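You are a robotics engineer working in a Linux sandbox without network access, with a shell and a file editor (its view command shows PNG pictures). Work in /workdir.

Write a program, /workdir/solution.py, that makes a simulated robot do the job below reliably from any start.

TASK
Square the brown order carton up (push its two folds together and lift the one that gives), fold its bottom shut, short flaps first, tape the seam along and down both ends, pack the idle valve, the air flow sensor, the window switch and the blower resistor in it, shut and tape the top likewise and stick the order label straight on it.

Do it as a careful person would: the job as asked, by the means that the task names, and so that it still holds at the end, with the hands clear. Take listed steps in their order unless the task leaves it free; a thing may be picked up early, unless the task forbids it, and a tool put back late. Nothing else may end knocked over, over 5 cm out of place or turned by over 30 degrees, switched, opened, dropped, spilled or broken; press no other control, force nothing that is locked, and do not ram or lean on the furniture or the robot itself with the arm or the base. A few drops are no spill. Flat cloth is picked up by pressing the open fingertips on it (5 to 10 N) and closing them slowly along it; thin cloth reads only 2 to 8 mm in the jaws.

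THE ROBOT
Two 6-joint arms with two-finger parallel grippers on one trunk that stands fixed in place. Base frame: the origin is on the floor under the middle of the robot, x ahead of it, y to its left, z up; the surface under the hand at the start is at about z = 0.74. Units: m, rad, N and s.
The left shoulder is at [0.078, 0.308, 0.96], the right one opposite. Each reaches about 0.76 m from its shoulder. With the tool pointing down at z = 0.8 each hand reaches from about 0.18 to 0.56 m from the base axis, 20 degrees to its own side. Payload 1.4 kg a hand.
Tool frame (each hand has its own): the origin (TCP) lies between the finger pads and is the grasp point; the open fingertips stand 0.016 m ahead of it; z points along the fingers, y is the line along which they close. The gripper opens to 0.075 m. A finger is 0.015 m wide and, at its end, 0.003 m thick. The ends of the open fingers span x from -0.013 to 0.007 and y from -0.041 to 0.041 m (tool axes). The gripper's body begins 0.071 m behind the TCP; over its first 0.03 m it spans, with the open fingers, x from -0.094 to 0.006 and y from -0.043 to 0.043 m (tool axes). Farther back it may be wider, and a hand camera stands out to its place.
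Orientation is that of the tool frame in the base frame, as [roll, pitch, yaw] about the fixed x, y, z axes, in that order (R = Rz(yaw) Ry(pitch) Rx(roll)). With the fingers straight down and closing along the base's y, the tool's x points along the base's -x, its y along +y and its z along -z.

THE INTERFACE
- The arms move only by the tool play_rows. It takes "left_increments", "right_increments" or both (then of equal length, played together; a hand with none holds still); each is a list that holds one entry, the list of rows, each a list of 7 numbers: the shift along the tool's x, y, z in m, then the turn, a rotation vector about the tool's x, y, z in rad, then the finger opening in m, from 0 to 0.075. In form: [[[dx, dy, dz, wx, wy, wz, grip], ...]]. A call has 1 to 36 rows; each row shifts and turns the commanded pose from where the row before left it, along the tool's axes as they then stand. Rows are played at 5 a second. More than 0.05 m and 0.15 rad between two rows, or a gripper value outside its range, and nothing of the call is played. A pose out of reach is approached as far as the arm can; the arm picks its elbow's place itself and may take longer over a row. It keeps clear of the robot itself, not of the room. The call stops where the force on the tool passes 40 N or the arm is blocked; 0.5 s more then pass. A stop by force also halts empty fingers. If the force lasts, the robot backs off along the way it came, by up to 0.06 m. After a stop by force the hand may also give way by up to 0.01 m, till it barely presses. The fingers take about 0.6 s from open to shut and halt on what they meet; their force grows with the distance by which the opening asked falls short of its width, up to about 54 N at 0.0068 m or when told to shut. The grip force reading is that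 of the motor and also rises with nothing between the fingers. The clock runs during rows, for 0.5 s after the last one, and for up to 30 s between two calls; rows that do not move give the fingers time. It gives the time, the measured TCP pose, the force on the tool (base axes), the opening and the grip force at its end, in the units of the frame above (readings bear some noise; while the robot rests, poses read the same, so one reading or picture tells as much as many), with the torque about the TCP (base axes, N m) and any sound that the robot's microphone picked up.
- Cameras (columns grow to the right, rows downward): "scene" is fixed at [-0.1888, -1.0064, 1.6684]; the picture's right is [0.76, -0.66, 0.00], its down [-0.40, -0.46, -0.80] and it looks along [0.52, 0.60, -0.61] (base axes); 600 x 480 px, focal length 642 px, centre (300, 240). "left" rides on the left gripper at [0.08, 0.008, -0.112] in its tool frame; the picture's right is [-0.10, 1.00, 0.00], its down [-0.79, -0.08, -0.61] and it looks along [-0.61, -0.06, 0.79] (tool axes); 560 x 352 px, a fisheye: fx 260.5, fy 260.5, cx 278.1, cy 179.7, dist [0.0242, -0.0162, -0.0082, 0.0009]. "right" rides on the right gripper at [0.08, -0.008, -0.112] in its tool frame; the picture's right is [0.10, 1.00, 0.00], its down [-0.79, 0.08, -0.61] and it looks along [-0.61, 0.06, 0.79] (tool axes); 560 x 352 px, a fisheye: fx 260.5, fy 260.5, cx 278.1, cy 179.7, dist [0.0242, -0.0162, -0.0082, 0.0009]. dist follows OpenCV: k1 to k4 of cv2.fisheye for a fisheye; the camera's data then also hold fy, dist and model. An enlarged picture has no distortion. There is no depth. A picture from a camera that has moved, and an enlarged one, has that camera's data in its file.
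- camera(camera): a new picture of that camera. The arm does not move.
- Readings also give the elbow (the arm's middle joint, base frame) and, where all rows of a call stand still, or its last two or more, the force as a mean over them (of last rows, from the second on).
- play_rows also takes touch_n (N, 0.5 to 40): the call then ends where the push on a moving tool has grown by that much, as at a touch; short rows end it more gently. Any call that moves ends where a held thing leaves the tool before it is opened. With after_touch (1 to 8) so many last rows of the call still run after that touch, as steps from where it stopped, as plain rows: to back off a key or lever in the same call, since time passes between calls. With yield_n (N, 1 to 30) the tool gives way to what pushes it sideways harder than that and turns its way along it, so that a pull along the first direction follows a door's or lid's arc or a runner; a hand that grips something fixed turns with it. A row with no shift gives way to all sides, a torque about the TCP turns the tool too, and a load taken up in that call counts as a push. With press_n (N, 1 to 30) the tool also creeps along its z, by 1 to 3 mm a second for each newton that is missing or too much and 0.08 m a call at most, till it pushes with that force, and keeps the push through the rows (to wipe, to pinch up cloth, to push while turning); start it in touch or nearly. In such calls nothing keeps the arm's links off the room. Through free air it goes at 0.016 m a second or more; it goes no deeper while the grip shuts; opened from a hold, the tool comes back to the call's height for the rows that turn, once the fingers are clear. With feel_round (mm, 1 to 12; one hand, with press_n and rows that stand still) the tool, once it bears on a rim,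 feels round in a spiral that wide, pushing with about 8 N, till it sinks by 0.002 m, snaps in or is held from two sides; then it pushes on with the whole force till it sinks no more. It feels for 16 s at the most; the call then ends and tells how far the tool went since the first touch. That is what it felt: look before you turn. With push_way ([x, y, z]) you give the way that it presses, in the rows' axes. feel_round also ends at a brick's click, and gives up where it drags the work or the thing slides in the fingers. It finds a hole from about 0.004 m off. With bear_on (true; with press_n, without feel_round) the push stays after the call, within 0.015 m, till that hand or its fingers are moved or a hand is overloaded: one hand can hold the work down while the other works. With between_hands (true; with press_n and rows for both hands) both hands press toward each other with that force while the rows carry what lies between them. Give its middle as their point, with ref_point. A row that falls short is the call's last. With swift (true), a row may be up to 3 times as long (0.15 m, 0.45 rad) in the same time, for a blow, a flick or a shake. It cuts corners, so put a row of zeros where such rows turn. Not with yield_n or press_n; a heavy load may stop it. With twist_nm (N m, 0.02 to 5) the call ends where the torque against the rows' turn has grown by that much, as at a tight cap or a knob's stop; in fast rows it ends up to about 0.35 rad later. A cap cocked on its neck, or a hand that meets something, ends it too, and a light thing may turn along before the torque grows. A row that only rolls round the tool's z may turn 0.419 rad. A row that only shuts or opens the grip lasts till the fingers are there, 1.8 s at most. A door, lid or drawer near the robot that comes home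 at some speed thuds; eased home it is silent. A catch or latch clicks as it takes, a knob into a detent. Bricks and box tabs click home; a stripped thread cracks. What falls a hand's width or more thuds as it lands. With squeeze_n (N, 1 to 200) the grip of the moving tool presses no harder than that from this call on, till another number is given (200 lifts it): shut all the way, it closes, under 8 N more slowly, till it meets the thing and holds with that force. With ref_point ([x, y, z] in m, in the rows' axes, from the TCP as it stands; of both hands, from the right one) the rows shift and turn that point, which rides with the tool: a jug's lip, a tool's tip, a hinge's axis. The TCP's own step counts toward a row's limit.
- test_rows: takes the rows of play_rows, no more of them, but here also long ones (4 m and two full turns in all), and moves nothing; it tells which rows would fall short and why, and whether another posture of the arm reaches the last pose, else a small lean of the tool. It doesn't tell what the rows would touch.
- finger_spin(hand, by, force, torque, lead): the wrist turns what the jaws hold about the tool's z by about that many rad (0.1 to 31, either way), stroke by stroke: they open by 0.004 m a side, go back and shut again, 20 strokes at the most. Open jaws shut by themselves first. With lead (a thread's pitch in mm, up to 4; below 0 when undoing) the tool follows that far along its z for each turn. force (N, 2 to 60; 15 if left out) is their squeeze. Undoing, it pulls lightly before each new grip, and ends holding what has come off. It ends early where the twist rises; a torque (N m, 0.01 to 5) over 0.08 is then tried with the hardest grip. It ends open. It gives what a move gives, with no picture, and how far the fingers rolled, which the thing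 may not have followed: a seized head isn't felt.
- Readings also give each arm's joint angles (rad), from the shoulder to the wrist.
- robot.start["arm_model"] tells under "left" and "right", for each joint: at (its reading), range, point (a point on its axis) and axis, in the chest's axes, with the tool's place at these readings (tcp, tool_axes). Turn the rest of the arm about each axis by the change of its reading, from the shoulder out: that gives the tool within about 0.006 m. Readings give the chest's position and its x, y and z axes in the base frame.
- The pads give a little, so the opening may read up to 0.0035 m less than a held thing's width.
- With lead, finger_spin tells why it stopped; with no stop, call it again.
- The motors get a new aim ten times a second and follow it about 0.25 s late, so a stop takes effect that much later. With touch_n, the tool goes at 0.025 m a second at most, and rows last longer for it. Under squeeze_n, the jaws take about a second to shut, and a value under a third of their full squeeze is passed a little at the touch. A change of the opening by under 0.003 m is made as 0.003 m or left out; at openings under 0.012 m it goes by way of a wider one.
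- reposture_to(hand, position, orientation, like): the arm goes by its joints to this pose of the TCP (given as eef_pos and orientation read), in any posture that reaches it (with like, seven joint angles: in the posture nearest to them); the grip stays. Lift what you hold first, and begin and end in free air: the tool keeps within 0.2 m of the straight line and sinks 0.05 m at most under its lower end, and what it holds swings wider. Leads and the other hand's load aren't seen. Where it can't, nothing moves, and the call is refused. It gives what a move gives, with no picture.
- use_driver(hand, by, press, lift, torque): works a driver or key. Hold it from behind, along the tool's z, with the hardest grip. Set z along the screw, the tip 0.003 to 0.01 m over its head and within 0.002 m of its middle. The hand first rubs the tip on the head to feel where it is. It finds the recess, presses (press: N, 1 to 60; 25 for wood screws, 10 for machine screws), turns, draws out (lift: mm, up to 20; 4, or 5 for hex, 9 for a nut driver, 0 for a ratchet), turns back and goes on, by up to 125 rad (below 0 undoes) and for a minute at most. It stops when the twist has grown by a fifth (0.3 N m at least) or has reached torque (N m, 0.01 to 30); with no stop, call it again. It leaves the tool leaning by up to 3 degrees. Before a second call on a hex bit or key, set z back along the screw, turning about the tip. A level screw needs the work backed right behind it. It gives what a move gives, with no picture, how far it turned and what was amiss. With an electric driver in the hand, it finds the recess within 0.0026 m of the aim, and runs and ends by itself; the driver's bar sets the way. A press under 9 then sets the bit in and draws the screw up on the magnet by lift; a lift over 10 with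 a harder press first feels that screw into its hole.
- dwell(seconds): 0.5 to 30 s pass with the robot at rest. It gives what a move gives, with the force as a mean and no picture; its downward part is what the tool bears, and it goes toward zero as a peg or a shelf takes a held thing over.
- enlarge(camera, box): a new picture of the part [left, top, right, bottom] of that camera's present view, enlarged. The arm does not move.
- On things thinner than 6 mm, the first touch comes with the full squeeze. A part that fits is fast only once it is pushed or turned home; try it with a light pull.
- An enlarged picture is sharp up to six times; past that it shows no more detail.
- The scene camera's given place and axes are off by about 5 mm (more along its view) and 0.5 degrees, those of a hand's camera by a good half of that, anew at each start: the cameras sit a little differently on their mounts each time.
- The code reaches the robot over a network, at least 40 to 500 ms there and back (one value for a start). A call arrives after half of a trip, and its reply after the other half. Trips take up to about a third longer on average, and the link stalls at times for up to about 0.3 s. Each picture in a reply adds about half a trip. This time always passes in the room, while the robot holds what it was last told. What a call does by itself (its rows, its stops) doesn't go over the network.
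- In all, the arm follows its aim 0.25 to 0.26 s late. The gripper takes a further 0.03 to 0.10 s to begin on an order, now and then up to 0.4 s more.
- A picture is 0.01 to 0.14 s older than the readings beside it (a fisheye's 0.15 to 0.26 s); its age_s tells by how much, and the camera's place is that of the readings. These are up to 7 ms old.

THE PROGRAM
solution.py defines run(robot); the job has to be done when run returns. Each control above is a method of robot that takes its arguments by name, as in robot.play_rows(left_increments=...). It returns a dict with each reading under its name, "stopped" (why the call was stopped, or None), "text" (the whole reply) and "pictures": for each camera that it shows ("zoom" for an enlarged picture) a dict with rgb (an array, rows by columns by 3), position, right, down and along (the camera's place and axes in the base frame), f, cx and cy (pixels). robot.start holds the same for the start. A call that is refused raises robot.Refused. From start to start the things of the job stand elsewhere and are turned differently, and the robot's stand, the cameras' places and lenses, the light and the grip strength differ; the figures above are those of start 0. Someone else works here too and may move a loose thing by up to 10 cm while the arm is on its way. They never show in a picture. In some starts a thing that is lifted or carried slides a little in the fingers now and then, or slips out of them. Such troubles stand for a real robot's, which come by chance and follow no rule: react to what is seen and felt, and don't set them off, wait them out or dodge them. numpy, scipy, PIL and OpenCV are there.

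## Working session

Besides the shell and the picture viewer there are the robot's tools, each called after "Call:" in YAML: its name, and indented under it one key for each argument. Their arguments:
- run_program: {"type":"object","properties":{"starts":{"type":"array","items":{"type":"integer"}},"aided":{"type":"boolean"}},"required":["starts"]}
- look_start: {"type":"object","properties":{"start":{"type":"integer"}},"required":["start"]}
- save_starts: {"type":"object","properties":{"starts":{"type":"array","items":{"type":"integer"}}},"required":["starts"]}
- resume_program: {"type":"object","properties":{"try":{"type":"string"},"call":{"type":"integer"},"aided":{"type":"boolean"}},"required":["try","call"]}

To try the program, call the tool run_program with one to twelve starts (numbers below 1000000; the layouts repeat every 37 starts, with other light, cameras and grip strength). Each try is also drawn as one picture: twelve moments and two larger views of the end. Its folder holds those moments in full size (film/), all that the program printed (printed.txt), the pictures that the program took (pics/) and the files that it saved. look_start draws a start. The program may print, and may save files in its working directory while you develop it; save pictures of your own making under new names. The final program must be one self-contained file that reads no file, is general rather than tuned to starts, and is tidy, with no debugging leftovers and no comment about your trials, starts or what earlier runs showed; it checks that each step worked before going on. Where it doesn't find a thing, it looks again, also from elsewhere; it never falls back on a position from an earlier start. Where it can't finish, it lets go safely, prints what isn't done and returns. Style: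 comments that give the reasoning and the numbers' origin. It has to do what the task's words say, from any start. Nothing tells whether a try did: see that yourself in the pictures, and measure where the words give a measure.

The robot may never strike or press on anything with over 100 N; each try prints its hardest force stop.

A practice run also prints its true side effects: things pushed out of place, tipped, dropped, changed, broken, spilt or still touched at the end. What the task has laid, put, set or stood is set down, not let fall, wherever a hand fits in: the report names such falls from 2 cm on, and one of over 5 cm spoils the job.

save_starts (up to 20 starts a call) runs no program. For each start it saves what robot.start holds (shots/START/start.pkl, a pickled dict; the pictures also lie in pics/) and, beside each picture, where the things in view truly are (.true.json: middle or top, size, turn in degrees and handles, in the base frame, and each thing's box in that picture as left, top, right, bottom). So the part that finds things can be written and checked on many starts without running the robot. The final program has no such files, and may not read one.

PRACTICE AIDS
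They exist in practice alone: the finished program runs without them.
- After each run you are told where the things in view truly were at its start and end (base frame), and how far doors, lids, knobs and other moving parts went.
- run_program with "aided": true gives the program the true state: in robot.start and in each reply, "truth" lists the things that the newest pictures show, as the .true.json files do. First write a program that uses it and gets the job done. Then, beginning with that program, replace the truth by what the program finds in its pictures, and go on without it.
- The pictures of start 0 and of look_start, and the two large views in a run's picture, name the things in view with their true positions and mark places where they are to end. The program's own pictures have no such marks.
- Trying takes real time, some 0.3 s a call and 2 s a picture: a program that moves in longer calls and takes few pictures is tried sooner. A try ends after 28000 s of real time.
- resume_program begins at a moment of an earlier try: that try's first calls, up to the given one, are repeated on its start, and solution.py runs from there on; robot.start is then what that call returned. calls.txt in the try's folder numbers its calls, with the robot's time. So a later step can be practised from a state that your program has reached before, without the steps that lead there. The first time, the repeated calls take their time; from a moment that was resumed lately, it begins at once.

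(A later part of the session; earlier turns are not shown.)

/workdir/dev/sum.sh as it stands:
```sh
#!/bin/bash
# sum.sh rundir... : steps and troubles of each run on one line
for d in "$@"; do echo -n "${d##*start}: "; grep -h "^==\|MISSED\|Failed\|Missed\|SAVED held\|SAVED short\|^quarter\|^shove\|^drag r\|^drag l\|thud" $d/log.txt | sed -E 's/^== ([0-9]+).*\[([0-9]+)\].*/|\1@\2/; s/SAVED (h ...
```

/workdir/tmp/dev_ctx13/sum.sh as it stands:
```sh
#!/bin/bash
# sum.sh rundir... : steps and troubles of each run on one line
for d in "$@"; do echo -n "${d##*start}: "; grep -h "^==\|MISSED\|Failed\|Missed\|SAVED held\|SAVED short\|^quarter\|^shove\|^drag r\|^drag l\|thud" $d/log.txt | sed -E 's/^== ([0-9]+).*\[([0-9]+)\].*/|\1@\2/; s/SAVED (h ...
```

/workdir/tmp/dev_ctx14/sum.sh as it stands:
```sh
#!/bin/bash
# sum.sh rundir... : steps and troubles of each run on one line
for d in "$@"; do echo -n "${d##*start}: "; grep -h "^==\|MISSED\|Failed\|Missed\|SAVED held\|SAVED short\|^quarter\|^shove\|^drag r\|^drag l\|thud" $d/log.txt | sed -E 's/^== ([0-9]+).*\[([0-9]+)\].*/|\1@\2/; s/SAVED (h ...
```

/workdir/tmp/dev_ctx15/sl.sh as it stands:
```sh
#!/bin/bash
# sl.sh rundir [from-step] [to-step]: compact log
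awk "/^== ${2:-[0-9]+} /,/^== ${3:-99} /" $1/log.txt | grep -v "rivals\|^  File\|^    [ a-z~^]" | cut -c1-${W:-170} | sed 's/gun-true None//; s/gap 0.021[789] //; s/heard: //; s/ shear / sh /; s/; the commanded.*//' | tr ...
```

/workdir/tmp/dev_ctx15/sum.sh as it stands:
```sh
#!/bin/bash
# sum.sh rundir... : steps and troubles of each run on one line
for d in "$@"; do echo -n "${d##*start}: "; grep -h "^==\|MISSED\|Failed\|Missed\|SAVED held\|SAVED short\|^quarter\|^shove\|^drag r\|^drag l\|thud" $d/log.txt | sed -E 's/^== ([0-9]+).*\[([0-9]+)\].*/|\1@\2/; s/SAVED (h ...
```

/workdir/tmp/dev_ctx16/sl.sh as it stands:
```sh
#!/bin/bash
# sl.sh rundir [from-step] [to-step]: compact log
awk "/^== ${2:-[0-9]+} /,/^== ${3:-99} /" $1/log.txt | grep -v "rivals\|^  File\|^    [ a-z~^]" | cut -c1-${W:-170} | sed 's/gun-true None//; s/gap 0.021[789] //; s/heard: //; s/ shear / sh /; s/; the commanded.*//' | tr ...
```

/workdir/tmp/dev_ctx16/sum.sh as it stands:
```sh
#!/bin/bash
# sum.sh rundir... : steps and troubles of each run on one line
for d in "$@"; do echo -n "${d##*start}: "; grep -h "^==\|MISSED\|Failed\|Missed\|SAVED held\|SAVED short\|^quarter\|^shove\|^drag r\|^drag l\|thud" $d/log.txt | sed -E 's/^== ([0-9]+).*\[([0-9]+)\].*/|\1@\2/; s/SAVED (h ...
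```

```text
truly, parts that move: brown order carton left bottom flap turns from 90 (shut) to 0 (open) degrees: 0 at the start, 0 to 0.5 on the way, 0.3 at the end; brown order carton front bottom flap turns from 90 (shut) to 0 (open) degrees: 0 at the start, -0.1 to 0.1 on the way, 0 at the end; brown order carton left wall turns from 90 (shut) to 0 (open) degrees: 2 at the start, 2 to 74.5 on the way, 4.5 at the end; brown order carton back bottom flap turns from 90 (shut) to 0 (open) degrees: 0 at the start, 0 to 0.1 on the way, 0.1 at the end; brown order carton right bottom flap turns from 90 (shut) to 0 (open) degrees: -0 at the start, -0.1 to -0 on the way, 0 at the end; brown order carton back wall turns from 90 (shut) to 0 (open) degrees: 178 at the start, 105.5 to 178 on the way, 175.5 at the end; brown order carton left top flap turns from 90 (shut) to 0 (open) degrees: 0 at the start, 0 to 0 on the way, 0 at the end; brown order carton front top flap turns from 90 (shut) to 0 (open) degrees: 0 at the start, 0 to 0.5 on the way, 0.3 at the end
FAILED step 2 the carton does not open

start 118: the program ran to its end; ended at 751 s after 337 calls; force stops 0; side effects: none; picture: runs/103_start118/film.png
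truly, at the start (base frame, m): brown order carton middle [0.531, -0.285, 0.739], turned -94.0 degrees; idle valve middle [0.547, 0.054, 0.755], turned 69.0 degrees; brown order carton inside top [0.487, -0.282, 0.826], turned -94.0 degrees; air flow sensor middle [0.49, -0.086, 0.75], turned -179.0 degrees; window switch middle [0.432, 0.034, 0.753], turned 156.0 degrees; blower resistor middle [0.586, -0.106, 0.752], turned -73.0 degrees; order label middle [0.75, -0.051, 0.812], turned -101.0 degrees; brown order carton front bottom flap middle [0.438, -0.278, 0.739], turned to 0.0 degrees (shut 90.0, open 0.0); brown order carton left bottom flap middle [0.444, -0.243, 0.746], turned to 0.0 degrees (shut 90.0, open 0.0); brown order carton back bottom flap middle [0.425, -0.447, 0.749], turned to 0.0 degrees (shut 90.0, open 0.0); brown order carton right bottom flap middle [0.427, -0.483, 0.742], turned to -0.0 degrees (shut 90.0, open 0.0); brown order carton left wall middle [0.534, -0.25, 0.746], turned to 2.0 degrees (shut 90.0, open 0.0); brown order carton back wall middle [0.519, -0.454, 0.749], turned to 178.0 degrees (shut 90.0, open 0.0); brown order carton right wall middle [0.516, -0.49, 0.742], turned to 2.0 degrees (shut 90.0, open 0.0); brown order carton left top flap middle [0.624, -0.256, 0.746], turned to 0.0 degrees (shut 90.0, open 0.0); brown order carton front top flap middle [0.625, -0.292, 0.739], turned to 0.0 degrees (shut 90.0, open 0.0)
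truly, at the end (base frame, m): idle valve middle [0.547, 0.054, 0.755], turned 69.0 degrees; air flow sensor middle [0.465, -0.511, 0.75], turned 178.0 degrees; window switch middle [0.432, 0.034, 0.753], turned 156.0 degrees; blower resistor middle [0.44, 0.119, 0.752], turned -80.0 degrees; order label middle [0.75, -0.051, 0.812], turned -101.0 degrees
truly, parts that move: brown order carton front bottom flap turns from 90 (shut) to 0 (open) degrees: 0 at the start, -2.5 to 90.3 on the way, 46.6 at the end; brown order carton left bottom flap turns from 90 (shut) to 0 (open) degrees: 0 at the start, 0 to 122.5 on the way, 88.1 at the end; brown order carton back bottom flap turns from 90 (shut) to 0 (open) degrees: 0 at the start, -8.6 to 90.3 on the way, 66.8 at the end; brown order carton right bottom flap turns from 90 (shut) to 0 (open) degrees: -0 at the start, -1 to 155.8 on the way, 91.2 at the end; brown order carton left wall turns from 90 (shut) to 0 (open) degrees: 2 at the start, 2 to 135 on the way, 89.3 at the end; brown order carton back wall turns from 90 (shut) to 0 (open) degrees: 178 at the start, 45 to 178 on the way, 90.7 at the end; brown order carton right wall turns from 90 (shut) to 0 (open) degrees: 2 at the start, 2 to 135 on the way, 89.3 at the end; brown order carton left top flap turns from 90 (shut) to 0 (open) degrees: 0 at the start, 0 to 0 on the way, 0 at the end
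FAILED step 5 the carton does not stand as it should

start 119: the program ran to its end; ended at 1696 s after 782 calls; force stops 0; side effects: none; picture: runs/103_start119/film.png
truly, at the start (base frame, m): brown order carton middle [0.485, -0.24, 0.74], turned -91.0 degrees; idle valve middle [0.395, 0.047, 0.756], turned -75.0 degrees; brown order carton inside top [0.441, -0.24, 0.826], turned -91.0 degrees; air flow sensor middle [0.4, 0.161, 0.751], turned 162.0 degrees; window switch middle [0.595, 0.12, 0.753], turned -79.0 degrees; blower resistor middle [0.499, 0.108, 0.753], turned 59.0 degrees; order label middle [0.639, 0.003, 0.813], turned -91.0 degrees; brown order carton left bottom flap middle [0.396, -0.204, 0.747], turned to 0.0 degrees (shut 90.0, open 0.0); brown order carton front bottom flap middle [0.391, -0.239, 0.74], turned to 0.0 degrees (shut 90.0, open 0.0); brown order carton left wall middle [0.486, -0.205, 0.747], turned to 2.0 degrees (shut 90.0, open 0.0); brown order carton back bottom flap middle [0.389, -0.409, 0.75], turned to 0.0 degrees (shut 90.0, open 0.0); brown order carton left top flap middle [0.576, -0.206, 0.747], turned to 0.0 degrees (shut 90.0, open 0.0); brown order carton right bottom flap middle [0.392, -0.444, 0.743], turned to -0.0 degrees (shut 90.0, open 0.0); brown order carton front top flap middle [0.579, -0.242, 0.74], turned to 0.0 degrees (shut 90.0, open 0.0); brown order carton back wall middle [0.483, -0.41, 0.75], turned to 178.0 degrees (shut 90.0, open 0.0); brown order carton right wall middle [0.482, -0.445, 0.743], turned to 2.0 degrees (shut 90.0, open 0.0)
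truly, at the end (base frame, m): brown order carton middle [0.549, -0.146, 0.79], turned -52.0 degrees; order label middle [0.524, -0.174, 0.843], turned -141.0 degrees; brown order carton back top flap middle [0.446, -0.227, 0.841], turned to 90.1 degrees (shut 90.0, open 0.0); brown order carton back wall middle [0.412, -0.253, 0.79], turned to 89.9 degrees (shut 90.0, open 0.0)
truly, parts that move: brown order carton left bottom flap turns from 90 (shut) to 0 (open) degrees: 0 at the start, 0 to 121.5 on the way, 89.7 at the end; brown order carton front bottom flap turns from 90 (shut) to 0 (open) degrees: 0 at the start, -2.1 to 90.3 on the way, 89.8 at the end; brown order carton left wall turns from 90 (shut) to 0 (open) degrees: 2 at the start, 2 to 135 on the way, 90.1 at the end; brown order carton back bottom flap turns from 90 (shut) to 0 (open) degrees: 0 at the start, -8.4 to 90.3 on the way, 89.5 at the end; brown order carton left top flap turns from 90 (shut) to 0 (open) degrees: 0 at the start, 0 to 119.8 on the way, 90 at the end; brown order carton right bottom flap turns from 90 (shut) to 0 (open) degrees: -0 at the start, -1.3 to 155.9 on the way, 89.7 at the end; brown order carton front top flap turns from 90 (shut) to 0 (open) degrees: 0 at the start, -1.2 to 90.3 on the way, 90.3 at the end; brown order carton back wall turns from 90 (shut) to 0 (open) degrees: 178 at the start, 45 to 178 on the way, 89.9 at the end
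DONE 13

start 120: the program ran to its end; ended at 1754 s after 708 calls; force stops 0; side effects: none; picture: runs/103_start120/film.png
truly, at the start (base frame, m): idle valve middle [0.454, 0.135, 0.75], turned -101.0 degrees; brown order carton inside top [0.495, -0.045, 0.82], turned -119.0 degrees; air flow sensor middle [0.344, 0.07, 0.745], turned -163.0 degrees; window switch middle [0.444, 0.298, 0.747], turned -78.0 degrees; blower resistor middle [0.337, 0.301, 0.747], turned 7.0 degrees; order label middle [0.582, 0.2, 0.807], turned -95.0 degrees; brown order carton back bottom flap middle [0.37, -0.17, 0.744], turned to 0.0 degrees (shut 90.0, open 0.0); brown order carton right bottom flap middle [0.356, -0.203, 0.737], turned to -0.0 degrees (shut 90.0, open 0.0); brown order carton front bottom flap middle [0.452, -0.022, 0.734], turned to 0.0 degrees (shut 90.0, open 0.0); brown order carton left bottom flap middle [0.472, 0.007, 0.741], turned to 0.0 degrees (shut 90.0, open 0.0); brown order carton back wall middle [0.452, -0.216, 0.744], turned to 178.0 degrees (shut 90.0, open 0.0); brown order carton right wall middle [0.435, -0.247, 0.737], turned to 2.0 degrees (shut 90.0, open 0.0); brown order carton left wall middle [0.551, -0.036, 0.741], turned to 2.0 degrees (shut 90.0, open 0.0); brown order carton back top flap middle [0.534, -0.261, 0.744], turned to 0.0 degrees (shut 90.0, open 0.0); brown order carton right top flap middle [0.514, -0.29, 0.737], turned to -0.0 degrees (shut 90.0, open 0.0); brown order carton front top flap middle [0.616, -0.112, 0.734], turned to 0.0 degrees (shut 90.0, open 0.0)
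truly, at the end (base frame, m): brown order carton middle [0.398, -0.243, 0.784], turned 137.0 degrees; order label middle [0.486, -0.153, 0.837], turned -134.0 degrees; brown order carton front top flap middle [0.427, -0.211, 0.835], turned to 90.1 degrees (shut 90.0, open 0.0)
truly, parts that move: brown order carton back bottom flap turns from 90 (shut) to 0 (open) degrees: 0 at the start, -9.8 to 90.4 on the way, 90 at the end; brown order carton right bottom flap turns from 90 (shut) to 0 (open) degrees: -0 at the start, -0 to 116.9 on the way, 89.7 at the end; brown order carton front bottom flap turns from 90 (shut) to 0 (open) degrees: 0 at the start, -0.3 to 90.3 on the way, 90 at the end; brown order carton left bottom flap turns from 90 (shut) to 0 (open) degrees: 0 at the start, -1.1 to 156.3 on the way, 89.7 at the end; brown order carton back wall turns from 90 (shut) to 0 (open) degrees: 178 at the start, 45 to 178 on the way, 88.8 at the end; brown order carton right wall turns from 90 (shut) to 0 (open) degrees: 2 at the start, 2 to 135 on the way, 91.2 at the end; brown order carton left wall turns from 90 (shut) to 0 (open) degrees: 2 at the start, 2 to 135 on the way, 91.2 at the end; brown order carton back top flap turns from 90 (shut) to 0 (open) degrees: 0 at the start, -7 to 90.3 on the way, 90.2 at the end
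DONE 13

start 121: the program ran to its end; ended at 1660 s after 753 calls; force stops 0; side effects: none; picture: runs/103_start121/film.png
truly, at the start (base frame, m): brown order carton middle [0.478, -0.214, 0.736], turned -54.0 degrees; idle valve middle [0.491, 0.044, 0.752], turned -6.0 degrees; brown order carton inside top [0.442, -0.24, 0.822], turned -54.0 degrees; air flow sensor middle [0.372, -0.018, 0.747], turned -130.0 degrees; window switch middle [0.361, 0.134, 0.749], turned 146.0 degrees; blower resistor middle [0.467, 0.156, 0.749], turned 75.0 degrees; order label middle [0.607, 0.078, 0.809], turned -59.0 degrees; brown order carton left bottom flap middle [0.384, -0.238, 0.743], turned to 0.0 degrees (shut 90.0, open 0.0); brown order carton front bottom flap middle [0.402, -0.268, 0.736], turned to 0.0 degrees (shut 90.0, open 0.0); brown order carton left wall middle [0.457, -0.185, 0.743], turned to 2.0 degrees (shut 90.0, open 0.0); brown order carton back bottom flap middle [0.501, -0.406, 0.746], turned to 0.0 degrees (shut 90.0, open 0.0); brown order carton left top flap middle [0.53, -0.132, 0.743], turned to 0.0 degrees (shut 90.0, open 0.0); brown order carton front top flap middle [0.554, -0.159, 0.736], turned to 0.0 degrees (shut 90.0, open 0.0); brown order carton back wall middle [0.577, -0.351, 0.746], turned to 178.0 degrees (shut 90.0, open 0.0); brown order carton right bottom flap middle [0.525, -0.432, 0.739], turned to -0.0 degrees (shut 90.0, open 0.0); brown order carton back top flap middle [0.653, -0.297, 0.746], turned to 0.0 degrees (shut 90.0, open 0.0)
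truly, at the end (base frame, m): brown order carton middle [0.552, -0.158, 0.786], turned -51.0 degrees; order label middle [0.524, -0.185, 0.839], turned -142.0 degrees; brown order carton back top flap middle [0.451, -0.241, 0.837], turned to 90.1 degrees (shut 90.0, open 0.0); brown order carton back wall middle [0.418, -0.268, 0.786], turned to 90.6 degrees (shut 90.0, open 0.0); brown order carton right top flap middle [0.534, -0.274, 0.833], turned to 90.1 degrees (shut 90.0, open 0.0)
truly, parts that move: brown order carton left bottom flap turns from 90 (shut) to 0 (open) degrees: 0 at the start, 0 to 117.5 on the way, 89.7 at the end; brown order carton front bottom flap turns from 90 (shut) to 0 (open) degrees: 0 at the start, -3.9 to 90.3 on the way, 90 at the end; brown order carton left wall turns from 90 (shut) to 0 (open) degrees: 2 at the start, 2 to 135 on the way, 89.4 at the end; brown order carton back bottom flap turns from 90 (shut) to 0 (open) degrees: 0 at the start, -14.5 to 90.3 on the way, 90 at the end; brown order carton left top flap turns from 90 (shut) to 0 (open) degrees: 0 at the start, 0 to 116.4 on the way, 89.9 at the end; brown order carton front top flap turns from 90 (shut) to 0 (open) degrees: 0 at the start, -1.3 to 90.3 on the way, 90.2 at the end; brown order carton back wall turns from 90 (shut) to 0 (open) degrees: 178 at the start, 45 to 178 on the way, 90.6 at the end; brown order carton right bottom flap turns from 90 (shut) to 0 (open) degrees: -0 at the start, -1.4 to 155.1 on the way, 89.7 at the end
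DONE 13

start 122: the program ran to its end; ended at 1112 s after 491 calls; force stops 0; side effects: none; picture: runs/103_start122/film.png
truly, at the start (base frame, m): brown order carton middle [0.446, -0.122, 0.742], turned -113.0 degrees; idle valve middle [0.317, 0.288, 0.758], turned -8.0 degrees; brown order carton inside top [0.405, -0.105, 0.828], turned -113.0 degrees; air flow sensor middle [0.34, 0.121, 0.753], turned 77.0 degrees; window switch middle [0.432, 0.141, 0.755], turned 38.0 degrees; blower resistor middle [0.427, 0.254, 0.755], turned 156.0 degrees; order label middle [0.578, 0.154, 0.815], turned -54.0 degrees; brown order carton front bottom flap middle [0.36, -0.086, 0.742], turned to 0.0 degrees (shut 90.0, open 0.0); brown order carton left bottom flap middle [0.377, -0.055, 0.749], turned to 0.0 degrees (shut 90.0, open 0.0); brown order carton back bottom flap middle [0.294, -0.243, 0.751], turned to 0.0 degrees (shut 90.0, open 0.0); brown order carton left wall middle [0.46, -0.09, 0.749], turned to 2.0 degrees (shut 90.0, open 0.0); brown order carton right bottom flap middle [0.284, -0.277, 0.745], turned to -0.0 degrees (shut 90.0, open 0.0); brown order carton back wall middle [0.381, -0.279, 0.751], turned to 178.0 degrees (shut 90.0, open 0.0); label feeder middle [0.599, 0.169, 0.777], turned -54.0 degrees; brown order carton right wall middle [0.367, -0.312, 0.745], turned to 2.0 degrees (shut 90.0, open 0.0); brown order carton left top flap middle [0.543, -0.124, 0.749], turned to 0.0 degrees (shut 90.0, open 0.0)
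truly, at the end (base frame, m): brown order carton middle [0.34, -0.386, 0.915], turned -46.0 degrees; idle valve middle [0.317, 0.288, 0.758], turned -8.0 degrees; brown order carton inside top [0.372, -0.355, 0.829], turned -46.0 degrees; air flow sensor middle [0.34, 0.121, 0.753], turned 77.0 degrees; window switch middle [0.432, 0.141, 0.755], turned 38.0 degrees; blower resistor middle [0.427, 0.254, 0.755], turned 156.0 degrees; order label middle [0.578, 0.154, 0.815], turned -54.0 degrees; brown order carton front top flap middle [0.273, -0.451, 0.914], turned to 1.5 degrees (shut 90.0, open 0.0); brown order carton front bottom flap middle [0.377, -0.351, 0.872], turned to 90.0 degrees (shut 90.0, open 0.0); brown order carton right top flap middle [0.36, -0.537, 0.829], turned to -0.0 degrees (shut 90.0, open 0.0); brown order carton left top flap middle [0.192, -0.362, 0.828], turned to 0.8 degrees (shut 90.0, open 0.0); brown order carton right wall middle [0.425, -0.474, 0.828], turned to 89.5 degrees (shut 90.0, open 0.0); brown order carton left bottom flap middle [0.32, -0.297, 0.829], turned to 89.7 degrees (shut 90.0, open 0.0); brown order carton left wall middle [0.256, -0.299, 0.828], turned to 89.5 degrees (shut 90.0, open 0.0); brown order carton back bottom flap middle [0.378, -0.352, 0.785], turned to 89.4 degrees (shut 90.0, open 0.0); brown order carton back top flap middle [0.273, -0.452, 0.743], turned to 1.3 degrees (shut 90.0, open 0.0)
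truly, parts that move: brown order carton front bottom flap turns from 90 (shut) to 0 (open) degrees: 0 at the start, -3.8 to 90.3 on the way, 90 at the end; brown order carton left bottom flap turns from 90 (shut) to 0 (open) degrees: 0 at the start, 0 to 121 on the way, 89.7 at the end; brown order carton back bottom flap turns from 90 (shut) to 0 (open) degrees: 0 at the start, -16.3 to 90.3 on the way, 89.4 at the end; brown order carton left wall turns from 90 (shut) to 0 (open) degrees: 2 at the start, 2 to 135 on the way, 89.5 at the end; brown order carton right bottom flap turns from 90 (shut) to 0 (open) degrees: -0 at the start, -1.2 to 156.8 on the way, 89.7 at the end; brown order carton back wall turns from 90 (shut) to 0 (open) degrees: 178 at the start, 45 to 178 on the way, 90.5 at the end; brown order carton right wall turns from 90 (shut) to 0 (open) degrees: 2 at the start, 2 to 135 on the way, 89.5 at the end; brown order carton left top flap turns from 90 (shut) to 0 (open) degrees: 0 at the start, 0 to 0.8 on the way, 0.8 at the end
FAILED step 7 the carton cannot be brought within reach

start 123: the program ran to its end; ended at 1762 s after 746 calls; force stops 0; side effects: wj label is still touched; picture: runs/103_start123/film.png
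truly, at the start (base frame, m): brown order carton middle [0.462, 0.012, 0.74], turned -80.0 degrees; idle valve middle [0.483, 0.214, 0.756], turned 80.0 degrees; brown order carton inside top [0.418, 0.004, 0.826], turned -80.0 degrees; air flow sensor middle [0.234, 0.353, 0.751], turned 81.0 degrees; window switch middle [0.346, 0.389, 0.753], turned 45.0 degrees; blower resistor middle [0.275, 0.27, 0.753], turned 174.0 degrees; order label middle [0.566, 0.279, 0.813], turned -80.0 degrees; brown order carton left bottom flap middle [0.367, 0.03, 0.747], turned to 0.0 degrees (shut 90.0, open 0.0); brown order carton front bottom flap middle [0.37, -0.005, 0.74], turned to 0.0 degrees (shut 90.0, open 0.0); brown order carton left wall middle [0.456, 0.046, 0.747], turned to 2.0 degrees (shut 90.0, open 0.0); brown order carton back bottom flap middle [0.4, -0.172, 0.75], turned to 0.0 degrees (shut 90.0, open 0.0); brown order carton right bottom flap middle [0.41, -0.206, 0.743], turned to -0.0 degrees (shut 90.0, open 0.0); label feeder middle [0.592, 0.284, 0.775], turned -80.0 degrees; brown order carton back wall middle [0.492, -0.156, 0.75], turned to 178.0 degrees (shut 90.0, open 0.0); brown order carton left top flap middle [0.544, 0.062, 0.747], turned to 0.0 degrees (shut 90.0, open 0.0); brown order carton front top flap middle [0.554, 0.028, 0.74], turned to 0.0 degrees (shut 90.0, open 0.0)
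truly, at the end (base frame, m): brown order carton middle [0.561, -0.101, 0.79], turned -49.0 degrees; order label middle [0.341, 0.257, 1.083], turned -54.0 degrees; brown order carton back top flap middle [0.461, -0.184, 0.841], turned to 90.2 degrees (shut 90.0, open 0.0)
truly, parts that move: brown order carton left bottom flap turns from 90 (shut) to 0 (open) degrees: 0 at the start, 0 to 117.6 on the way, 89.7 at the end; brown order carton front bottom flap turns from 90 (shut) to 0 (open) degrees: 0 at the start, -4.6 to 90.5 on the way, 90 at the end; brown order carton left wall turns from 90 (shut) to 0 (open) degrees: 2 at the start, 2 to 135 on the way, 91.1 at the end; brown order carton back bottom flap turns from 90 (shut) to 0 (open) degrees: 0 at the start, -18 to 90.3 on the way, 90 at the end; brown order carton right bottom flap turns from 90 (shut) to 0 (open) degrees: -0 at the start, -0.4 to 155.9 on the way, 89.7 at the end; brown order carton back wall turns from 90 (shut) to 0 (open) degrees: 178 at the start, 45 to 178 on the way, 88.9 at the end; brown order carton left top flap turns from 90 (shut) to 0 (open) degrees: 0 at the start, 0 to 117.3 on the way, 89.9 at the end; brown order carton front top flap turns from 90 (shut) to 0 (open) degrees: 0 at the start, -2.6 to 90.3 on the way, 90.2 at the end
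FAILED step 11 the label is not in sight
```

```bash
cd /workdir; dev/sum.sh runs/103_start*; grep -v "=> ok" tmp/dry_all.txt | sed 's/.*\(.\{400\}\)$/\1/'; grep -c "=> ok" tmp/dry_all.txt; grep -o "^[0-9]*:\|MISSED([^)]*)" tmp/dry_all.txt | tr '\n' ' ' | cut -c1-1500
```

```text
112:  |0@0 |1@29 |2@59 dragx2 |3@101 |4@116 short |5@197 |6@280 shovex2 quarterx2 |7@331 |8@467 short |9@538 |10@623 |11@656 |12@686
113:  |0@0 |1@29 M(something is in the way)
114:  |0@0 |1@29 |2@29 |3@71
115:  |0@0 |1@29 M(stopped in row 5 (right hand): the)
116:  |0@0 |1@29 |2@29 dragx2 |3@74 |4@91 short |5@177 drag |6@292 shovex2 quarter |7@328 F(the carton cannot be brought within reac)
117:  |0@0 |1@29 |2@60 dragx2 M(the carton does not stand as it sh) dragx8 F(the carton does not open)
118:  |0@0 |1@29 drag |2@73 dragx2 |3@116 M(a part has been moved) |4@175 short |5@237 M(the long flaps do not shut) thud278 shovex2 F(the carton does not stand as it should)
119:  |0@0 |1@29 |2@58 dragx2 |3@101 |4@116 short |5@181 shove |6@270 shovex2 quarterx2 |7@319 M(stopped in row 5 (left hand): the ) M(stopped in row 5 (right hand): the) |8@501 short |9@565 |10@671 |11@701 |12@730
120:  |0@0 |1@29 |2@29 dragx2 |3@73 |4@100 short |5@166 |6@268 shove quarterx2 |7@312 |8@447 short |9@513 |10@597 |11@625 |12@657
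121:  |0@0 |1@29 |2@59 dragx2 |3@101 |4@115 short |5@196 |6@280 shovex2 quarterx2 |7@332 |8@451 short |9@514 M(the long flaps do not shut) |10@644 |11@673 |12@701
122:  |0@0 |1@29 |2@29 dragx2 |3@74 |4@91 short |5@172 M(stopped in row 6 (right hand): the) |6@303 shovex2 quarter |7@338 F(the carton cannot be brought within reac)
123:  |0@0 |1@29 |2@59 dragx2 |3@103 |4@120 short M(the right arm cannot reach) |5@211 |6@296 shove quarterx2 |7@339 M(a part has been moved) M(stopped in row 7 (right hand): the) |8@527 short |9@592 |10@671 |11@699 M(the label does not hang in the jaw) F(the label is not in sight)
ach in stick_label>lay_label), MISSED(left arm cannot reach in stick_label>lay_label), MISSED(left arm cannot reach in stick_label>lay_label), MISSED(left arm cannot reach in stick_label>lay_label), MISSED(left arm cannot reach in stick_label>lay_label), MISSED(left arm cannot reach in stick_label>lay_label) => FAILED the left arm cannot reach in persist>stick_label>lay_label>go (sim 1577 cpu 109)
t reach in turn_upright>shove_carton>_sh>shove), shoveR 2.1, MISSED(right arm cannot reach in turn_upright>shove_carton>_sh>shove), shoveR 2.1, MISSED(right arm cannot reach in turn_upright>shove_carton>_sh>shove), shoveR 2.1, MISSED(right arm cannot reach in turn_upright>shove_carton>_sh>shove) => FAILED the right arm cannot reach in persist>turn_upright>shove_carton>_sh>shove>go (sim 549 cpu 37)
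28
0: 1: MISSED(left arm cannot reach in worker>one>let_go) 2: 3: 4: 5: 6: 7: 8: 9: 10: 11: MISSED(left arm cannot reach in worker>one>let_go) 12: 13: MISSED(left arm cannot reach in worker>one>let_go) 14: MISSED(left arm cannot reach in stick_label>lay_label) MISSED(left arm cannot reach in stick_label>lay_label) MISSED(left arm cannot reach in stick_label>lay_label) MISSED(left arm cannot reach in stick_label>lay_label) MISSED(left arm cannot reach in stick_label>lay_label) MISSED(left arm cannot reach in stick_label>lay_label) MISSED(left arm cannot reach in stick_label>lay_label) 15: 16: 17: 18: 19: MISSED(left arm cannot reach in worker>one>let_go) 20: MISSED(right arm cannot reach in turn_upright>shove_carton>_sh>shove) MISSED(right arm cannot reach in turn_upright>shove_carton>_sh>shove) MISSED(right arm cannot reach in turn_upright>shove_carton>_sh>shove) MISSED(right arm cannot reach in turn_upright>shove_carton>_sh>shove) MISSED(right arm cannot reach in turn_upright>shove_carton>_sh>shove) MISSED(right arm cannot reach in turn_upright>shove_carton>_sh>shove) MISSED(right arm cannot reach in turn_upright>shove_carton>_sh>shove) 21: 22: 23: 24: 25: 26: 27: 28: 29: 
```

```bash
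cd /workdir; for s in 113 115; do echo "--- $s"; dev/sl.sh runs/103_start$s 1 | cut -c1-1500; done; echo --- 114; dev/sl.sh runs/103_start114 1 | cut -c1-1800; echo --- 117; dev/sl.sh runs/103_start117 2 | cut -c1-3500; cat dev/m_erect.py
```

```text
--- 113
== 1 making room [29] t=52| gun [36] match 0.97 [0.357 -0.607 0.778] 16 [4 -3 -0] 1.0|lay_gun_ready right[0.5] [(4, 14, 106)]|shift_gun right[0.07] [(5, 14, -69)]| handle 0.66 1256.5778| r down 0.0214 err [-1 -5 36] [2 -5 16]|MISSED something is in the way| r down 0.0214 err [3 -3 36] [-2 0 15]| r down 0.0214 err [6 -2 40] [1 -1 15]|Traceback (most recent call last):|KeyError: 'gun'||
--- 115
== 1 making room [29] t=52| gun [36] match 0.98 [0.397 -0.785 0.754] 2 [11 7 -6] 4.1|lay_gun_ready right[3.15] [(4, 14, 105)]|shift_gun right[0.62] [(15, 43, -68)]| handle 0.49 1150.9523| >> [46] stopped in row 5 (right hand): the held thing left the tool|MISSED stopped in row 5 (right hand): the held thing left the tool|Traceback (most recent call last):|KeyError: 'gun'||
--- 114
== 1 making room [29] t=47|SAVED s2 after call 29 t=47|== 2 squaring the carton up [29] t=47| cost here 0.6 best 0.6|open_carton right[0.66] [(2, 47, -48)]|open_carton left[0.66] [(45, -3, -53)]|gap 0.01678137606823929 0.017| r in err [-5 -13 7] [-2 -6 1] l 0 err [-0 -4 1] [-6 13 4] r 0 err [2 6 8] [-2 -5 -1]| l 0 err [-2 -5 2] [-3 11 4] r 0 err [3 8 9] [-3 -8 -1]| l 6 err [4 -1 2] [-1 13 5] r 6 err [1 16 1] [-4 -14 -1]| l 7 err [7 1 3] [-3 21 8] r 7 err [0 25 3] [-6 -18 -1]| l 16 err [10 2 2] [-4 20 7] r 16 err [-3 24 -1] [-4 -14 -1]| l 40 err [11 4 2] [3 3 3] r 40 err [-4 20 -3] [-0 -8 -0]| l 60 err [12 4 2] [-2 7 3] r 60 err [-4 14 -5] [0 -7 1]| l 80 err [12 4 2] [-1 8 3] r 80 err [-4 18 -4] [0 -6 2]| r 85 err [-18 -7 -20] [-1 -0 1]| r 136 err [-13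 1 -13] [-1 -2 2]| seen [55] t=141 match 0.563 [0.381 -0.343 0.818] yaw -131.2 sh -64.0 moved [-39 17] | true lw=19 [-20 35 67] -14.2| seen [59] t=148 match 0.750 [0.4 -0.351 0.818] yaw -109.4 sh -88.2 moved [-20 8] | true lw=19 [12 35 75] 17.2| seen [63] t=153 match 0.752 [0.399 -0.361 0.818] yaw -109.4 sh -90.0 moved [-21 -1] | true lw=19 [11 25 75] 17.2| seen [67] t=158 match 0.739 [0.396 -0.368 0.818] yaw -110.0 sh -89.4 moved [-24 -9] | true lw=19 [9 18 75] 16.6| seen [71] t=164 match 0.732 [0.394 -0.381 0.818] yaw -111.0 sh -89.6 moved [-26 -22] | true lw=19 [6 5 75] 15.6|SAVED s3 after call 71 t=164|== 3 standing it up [71] t=164|workplace right[1.98] [(59, 60, -27)]|workplace right[3.38] [(55, 63, -32)]| work cost inf|workplace right[3.38] [(55, 63, -32)]|carry_towards right[7.69 1045 1000.03] [(14, -51, -44), (-1, -32, -112)]| >> [73] stopped in row 35 (right hand): the arm was blocked (arm near the robot's body)| seen [85] t=207 match 0.991 [0.434 -0.386 0.734] yaw -111.9 sh -61.4 moved [40 -4] | true lw=19 [33 -7
--- 117
== 2 squaring the carton up [60] t=119| cost here 0.7 best 0.7|open_carton right[0.77] [(-12, 35, -34)]|open_carton left[0.77] [(46, -1, -34)]|gap 0.012007705204444873 0.0122| r in err [0 -6 1] [3 -8 -1] l 0 err [-12 -17 4] [-0 0 2] r 0 err [6 33 11] [2 -5 -2]| cost here 6.0 best 0.3|drag left[0.09 1058.12] [(25, -4, -82), (25, -3, -84), (25, -2, -85), (25, -2, -87), (25, -1, -88)]|drag right[0 1058.12] [(0, 0, 57), (0, 0, 55), (0, 0, 53), (0, 0, 51), (0, 0, 48)]| l there err [-7 5 -14] [-2 9 5]| r there err [3 2 2] [4 -1 4]| flat now [0.384 -0.342] -100| cost here 0.3 best 0.3|open_carton right[0.38] [(-12, 37, -41)]|open_carton left[0.38] [(44, -7, -38)]|gap 0.00965159892992121 0.0099| r in err [0 -7 1] [1 -7 -1] l 0 err [-6 0 -6] [0 5 2] r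 0 err [3 11 5] [2 -9 -2]| l 0 err [-5 -0 -6] [1 8 3] r 0 err [2 14 4] [-2 -9 -2]| l 6 err [-4 2 -8] [1 9 2] r 6 err [-3 29 5] [-2 -10 -3]| l 7 err [-3 1 -8] [2 13 5] r 7 err [-5 34 9] [-5 -17 -1]| l 16 err [-3 3 -8] [3 9 3] r 16 err [-7 33 7] [-1 -13 -2]| l 40 err [-3 6 -10] [0 4 1] r 40 err [-4 19 1] [1 -8 -1]| l 60 err [-3 6 -10] [0 4 1] r 60 err [-3 11 -2] [2 -7 2]| l 80 err [-3 6 -10] [1 5 2] r 80 err [-4 10 -1] [3 -7 2]| r 85 err [-5 -14 -16] [1 -1 1]| r 136 err [-7 -3 -10] [-0 -2 2]| seen [123] t=285 match 0.738 [0.369 -0.25 0.827] yaw -98.4 sh 89.5 moved [-31 3] | true lw=19 [-24 38 59] 2.8| seen [127] t=291 match 0.614 [0.392 -0.249 0.827] yaw -99.5 sh -41.4 moved [-8 5] | true lw=19 [1 36 73] 5.9| seen [131] t=298 match 0.641 [0.393 -0.246 0.827] yaw -100.0 sh -50.5 moved [-7 7] | true lw=19 [8 48 72] 8.8| seen [135] t=304 match 0.710 [0.39 -0.258 0.827] yaw -97.8 sh -91.3 moved [-10 -5] | true lw=19 [5 36 72] 11.0| seen [139] t=310 match 0.680 [0.396 -0.258 0.827] yaw -99.4 sh -88.2 moved [-3 -4] | true lw=19 [8 51 73] 2.8|MISSED the carton does not stand as it should| cost here 17.5 best 0.4|drag left[0.13 1082.15] [(10, 0, 104), (15, 1, 103), (20, 1, 101), (25, 2, 100), (30, 3, 99)]|drag right[0 1082.15] [(0, 0, -7), (0, 0, -10), (0, 0, -13), (0, 0, -17), (0, 0, -20)]| l there err [-9 10 -12] [1 0 8]| r there err [1 5 2] [-2 5 9]| flat now [0.38 -0.342] -99| cost here 0.2 best 0.2|open_carton right[0.34] [(-11, 31, -38)]|open_carton left[0.34] [(44, -6, -39)]|gap 0.017432859469667203 0.017| r in err [-1 -6 1] [2 -7 -0] l 0 err [-10 -16 1] [-2 3 2] r 0 err [2 35 14] [1 -3 -1]| cost here 1.4 best 0.2|open_carton right[2.72] [(-17, 32, -35)]|open_carton left[2.72] [(44, -8, -37)]|gap 0.010806860240615447 0.0109| r in err [-1 -7 1] [2 -7 -0] l 0 err [-12 -13 2]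 [-1 3 2] r 0 err [2 32 12] [3 -6 -2]| cost here 7.0 best 0.3|drag left[0.13 1066.96] [(10, 0, 103), (15, 1, 102), (20, 1, 101), (25, 2, 101), (30, 3, 100)]|drag right[0 1066.96] [(0, 0, -21), (0, 0, -24), (0, 0, -26), (0, 0, -29), (0, 0, -31)]| l there err [-10 6 -7] [2 -3 3]| r there err [0 -0 0] [-5 5 8]| flat now [0.389 -0.347] -100| cost here 0.2 best 0.2|open_carton right[0.36] [(-8, 39, -43)]|open_carton left[0.36] [(44, -7, -38)]|gap 0.014048086551901514 0.0141| r in err [0 -7 0] [1 -6 0] l 0 err [-20 -18 1] [-1 1 2] r 0 err [-0 33 9] [1 -3 -1]| cost here 2.0 best 0.2|drag left[0.09 1030.92] [(25, -2, -100), (25, -2, -101), (25, -2, -101), (25, -1, -102), (25, -1, -103)]|drag right[0 1029.58] [(0, 0, -24), (0, 0, -25), (0, 0, -26), (0, 0, -28), (0, 0, -29)]| l there err [-4 7 -13] [-3 9 5]| r there err [2 4 2] [-1 4 9]| flat now [0.383 -0.344] -96| cost here 0.1 best 0.1|open_carton right[0.28] [(-14, 28, -37)]|open_carton lef

# ------------------------------------------------------------------ squaring the carton up

# The hinges of the lower and of the raised fold, in the flat carton's frame. It gapes by 2 degrees, which gives a push
# only 3.5 mm of leverage, and each millimetre that a fingertip bears beside a hinge takes half a millimetre of that away.
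FOLDS = np.array([[-LONG / 2, 0, 0.003], [LONG / 2 + SHORT, 0, 0.0105]])
FLAT = np.array([(LONG + SHORT) / 2, WALL / 2 + FLAP, 0.012])      # half its length, half its width, and its height
FLAT_TOP = pose((SHORT / 2, 0, FLAT[2]))


def prodding(flat, fold, higher=0.0):
    """Tool poses with one finger on the table and a corner of the other on a fold, and how unlike the best one each is."""
    inward = -np.sign(fold[0])
    tilt, aside, twist, turned = grid(range(20, 51, 5), range(-55, 56, 5), range(-40, 41, 10), (1, -1)).T
    pointing = inward * np.tan(np.radians(tilt))[:, None] * X + np.tan(np.radians(aside))[:, None] * Y - Z
    R = frame_zy(pointing, turned[:, None] * arm_plane(np.radians(twist))[0])
    corners = RIDGE_START @ np.swapaxes(R, 1, 2)
    corners = np.take_along_axis(corners, np.argsort(-inward * corners[..., :1], 1), 1)
    behind = np.concatenate([corners[:, 1:] - corners[:, :1], RIDGE_WAY @ np.swapaxes(R, 1, 2)], 1)
    sharp = np.degrees(np.arctan2(-inward * behind[..., 0], np.abs(behind[..., 2]))).min(1)
    parting = inward * turned[:, None] * R[:, :, 1]
    opening = (fold[2] + higher + np.minimum(behind[:, :3, 2].min(1), 0)) / np.maximum(parting[:, 2], 0.01)
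    liking = (np.maximum(12 - sharp, 0) / 12) ** 2 + (aside / 100) ** 2 + (twist / 80) ** 2 + (np.minimum(opening, 0) / 0.002) ** 2
    good = (liking < 1.5) & (parting[:, 2] > 0.25)
    tips = corners[:, 0] + parting * opening[:, None] / 2
    return (flat @ pose(fold + higher * Z - tips, R))[good], liking[good]


def fold_arc(flat, angle, radius=SHORT):
    """How the fold that gives has moved when the carton has opened by that angle."""
    return pose(flat[:3, :3] @ (rot(Y, -angle) @ (radius * X) - SHORT * X))


class Erecting(Shoving):

    def plan_opening(self, flat, higher=0.0):
        """The hand that lifts, its pose on the raised fold, the other's pose on the lower fold, and the cost."""
        along = flat[:3, 0]
        lifter, boxes = RIGHT if along[1] < 0.3 else LEFT, self.boxes("carton")
        options, liking = prodding(flat, FOLDS[0])
        stop, first = self.easiest(other(lifter), options, [pose(-0.008 * along), pose(0.03 * Z - 0.01 * along)], boxes, liking,
                                   touching=4, opening=0, alone=True)
        options, liking = prodding(flat, FOLDS[1], higher)
        lift, second = self.easiest(lifter, options, [fold_arc(flat, angle) for angle in (90, 45, 136)] + [pose(0.01 * along)], boxes, liking,
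                                    touching=4, opening=0.015, alone=True)
        # It cannot rise under the arms' beam. Leaning over, its wall hangs 44 degrees above the table beyond the lower fold.
        wall = at(flat @ pose(FOLDS[0], rot(Y, -136)), grid(np.linspace(0.04, SHORT, 6), np.linspace(-1, 1, 7) * FLAT[1], [0]))
        rising = Box(flat @ FLAT_TOP @ pose(0.06 * Z), -FLAT, FLAT).points()
        room = min(TRUNK[0].distance(rising).min() - 0.015, *(box.distance(wall).min() for box in boxes))
        return lifter, lift, stop, max(first, second) + over(0.015 - room, 0.01)

    def look_for_flat(self):
        points, views = at(self.flat @ FLAT_TOP, Box.SIGNS * FLAT * 1.2), []
        for side in SIDES:
            self.park(side)
        for again in range(3):
            views += [self.look_at(side, points, 0.42, again) for side in SIDES]
            with suppress(Failed):
                return self.find_flat(views)
        raise Failed("the flat carton is not in sight")

    def clear_flat(self):
        """Drag the flat carton to where both hands get at its folds."""
        card, hands = Box(pose(), -FLAT, FLAT * (1, 1, 0)), Box(pose(), (-FLAT[0] - 0.04, -0.03, 0), (FLAT[0] + 0.04, 0.02, 0))
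        for attempt in range(8):
            top = self.flat @ FLAT_TOP
            yaw = heading(top[:3, 0])
            places = all_standing(np.arange(0.36, 0.55, 0.025), np.arange(-0.45, 0, 0.025), np.clip(yaw, (-100, -115), (-80, -70)), top[2, 3])
            places = places[self.room_round(places, card, 0.07) > 0.012]
            costs = over(0.05 - self.room_round(places, hands, 1), 0.04) + 10 * remoteness(places, top)
            goal = self.better_place(top, places[np.argsort(costs)[:50:2]], lambda place: self.plan_opening(place @ inv(FLAT_TOP))[3], 1.3 + 0.2 * attempt)
            if goal is None:
                return
            # 40 degrees at a time keep the two hands side by side.
            frames = np.array([between(top, goal, t) for t in np.linspace(0, 0.7 / max(apart(top, goal)[1], 0.7), 5)])
            spots = np.array([(-0.04, 0.1, -0.002), (-0.04, -0.1, -0.002)]) @ frames[2, :3, :3]
            self.drag(dict(zip(SIDES, at_each(frames, spots).swapaxes(0, 1))), 6, self.boxes("carton"))
            self.flat = frames[-1] @ inv(FLAT_TOP)
            self.solids["carton"] = flat_boxes(self.flat)
            self.look_for_flat()
            print('  flat now', (self.flat @ FLAT_TOP)[:2, 3].round(3), round(heading(self.flat[:3, 0])))

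    def square_up(self):
        """The hands' height is known to a millimetre or two, so a fold that does not give is tried lower and higher."""
        for higher in (0, -0.0015, 0.0015, -0.0007, 0.0007, -0.003, 0.003, 0):
            self.clear_flat()
            try:
                if self.open_carton(higher):
                    return self.find_carton(shear=6)
            except Failed as trouble:
                print("MISSED", trouble)
                self.let_go()
            self.look_for_flat()
        raise Failed("the carton does not open")

    def open_carton(self, higher=0.0):
        """One fingertip stands behind the lower fold. The other pushes the raised fold towards it and lifts it.
        Tells whether the fold gave."""
        along = self.flat[:3, 0]
        flat = pose(-0.005 * along) @ self.flat            # where it will lie once it is pushed up to the first fingertip
        lifter, lift, stop, cost = self.plan_opening(flat, higher)
        stopper = other(lifter)
        note(self, lifter, [lift], [cost]); note(self, stopper, [stop], [cost])

        def push(angle, force):
            """Gives how much farther apart the fingertips stay than the folds would be."""
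            inward = flat[:3, :3] @ rot(Y, -0.45 * angle) @ -X
            self.line({lifter: fold_arc(flat, angle) @ lift, stopper: stop}, pace=0.004 if angle < 20 else 0.01, rest=3 * (angle < 10),
                      push={lifter: force * inward, stopper: 0.65 * force * along - 0.2 * force * Z})
            trace(self, stopper, angle, 1); trace(self, lifter, angle)
            lifting, stopping = (self.arm[side].tip - at(self.arm[side].aim, TIP) for side in (lifter, stopper))
            return (lifting - stopping) @ along

        self.go_both({lifter: pose(0.014 * along + 0.03 * Z) @ lift, stopper: pose(0.03 * Z) @ stop})
        self.set_grip(lifter, 2 * (at(lift, RIDGE_START)[:, 2].min() - self.table) / abs(lift[2, 1]), 1)
        self.settle(*SIDES)
        self.line({stopper: stop, lifter: pose(0.014 * along) @ lift}, pace=0.006, push=dict.fromkeys(SIDES, -Z))
        self.line({lifter: lift}, pace=0.004)
        print('gap', self.arm[lifter].grip, self.arm[lifter].gap); trace(self, lifter, 'in', 1)
        # The fold gives from about 10 N on. The arms bend by some 6 mm; more, and a fingertip has slipped off.
        gave = push(0, 7) > -0.016
        if gave:
            for angle, force in ((0, 11), (6, 13), (7, 20), (16, 15)):
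                push(angle, force)
            # If the carton has risen flat instead, its folds are now 0.024 farther apart.
            gave = -0.02 < push(40, 7) < 0.003
        if not gave:
            self.line({lifter: pose(0.004 * Z) @ lift, stopper: stop}, pace=0.008, push={lifter: -3 * along, stopper: -Z})
            self.line({lifter: [pose(0.012 * along + z * Z) @ lift for z in (0.004, 0.04)], stopper: [stop, pose(0.04 * Z) @ stop]},
                      pace=0.008, push=dict.fromkeys(SIDES, 0 * Z))
            return False
        for angle in (60, 80):
            push(angle, 6)
        self.lean_over(lifter, lift, flat, 136, 25)
        return True

    def lean_over(self, side, groove, flat, until, seconds):
        """The corners spring back by some 45 degrees, so the carton is held leaning that far past square.
        The fingertip bears down on it, or it would slide away instead."""
        def on_top(angle):
            return pose(0.003 * Z - 0.01 * flat[:3, 0]) @ fold_arc(flat, angle) @ groove

        self.line({side: on_top(85)}, pace=0.004, push={side: -9 * Z})
        self.line({other(side): pose(0.03 * Z - 0.01 * flat[:3, 0]) @ self.arm[other(side)].aim}, pace=0.01, push={other(side): 0 * Z})
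        self.solids["carton"] = [Box(flat, (-0.12, -0.14, 0), (0.15, 0.14, 0.18))]
        self.make_room(side)
        trace(self, side, 85)
        self.line({side: [on_top(angle) for angle in np.linspace(95, until, 5)]}, pace=0.01, push={side: -3 * Z})
        self.wait(seconds)
        trace(self, side, until)
        self.line({side: [on_top(angle) for angle in np.linspace(until, 105, 4)] + [pose(0.035 * Z) @ on_top(95)]}, pace=0.012, push={side: 0 * Z})
        self.expect(Carton(flat @ pose((0, -WALL / 2, (SHORT + CARD) / 2), rot(X, 90)), WALL + FLAP))
```

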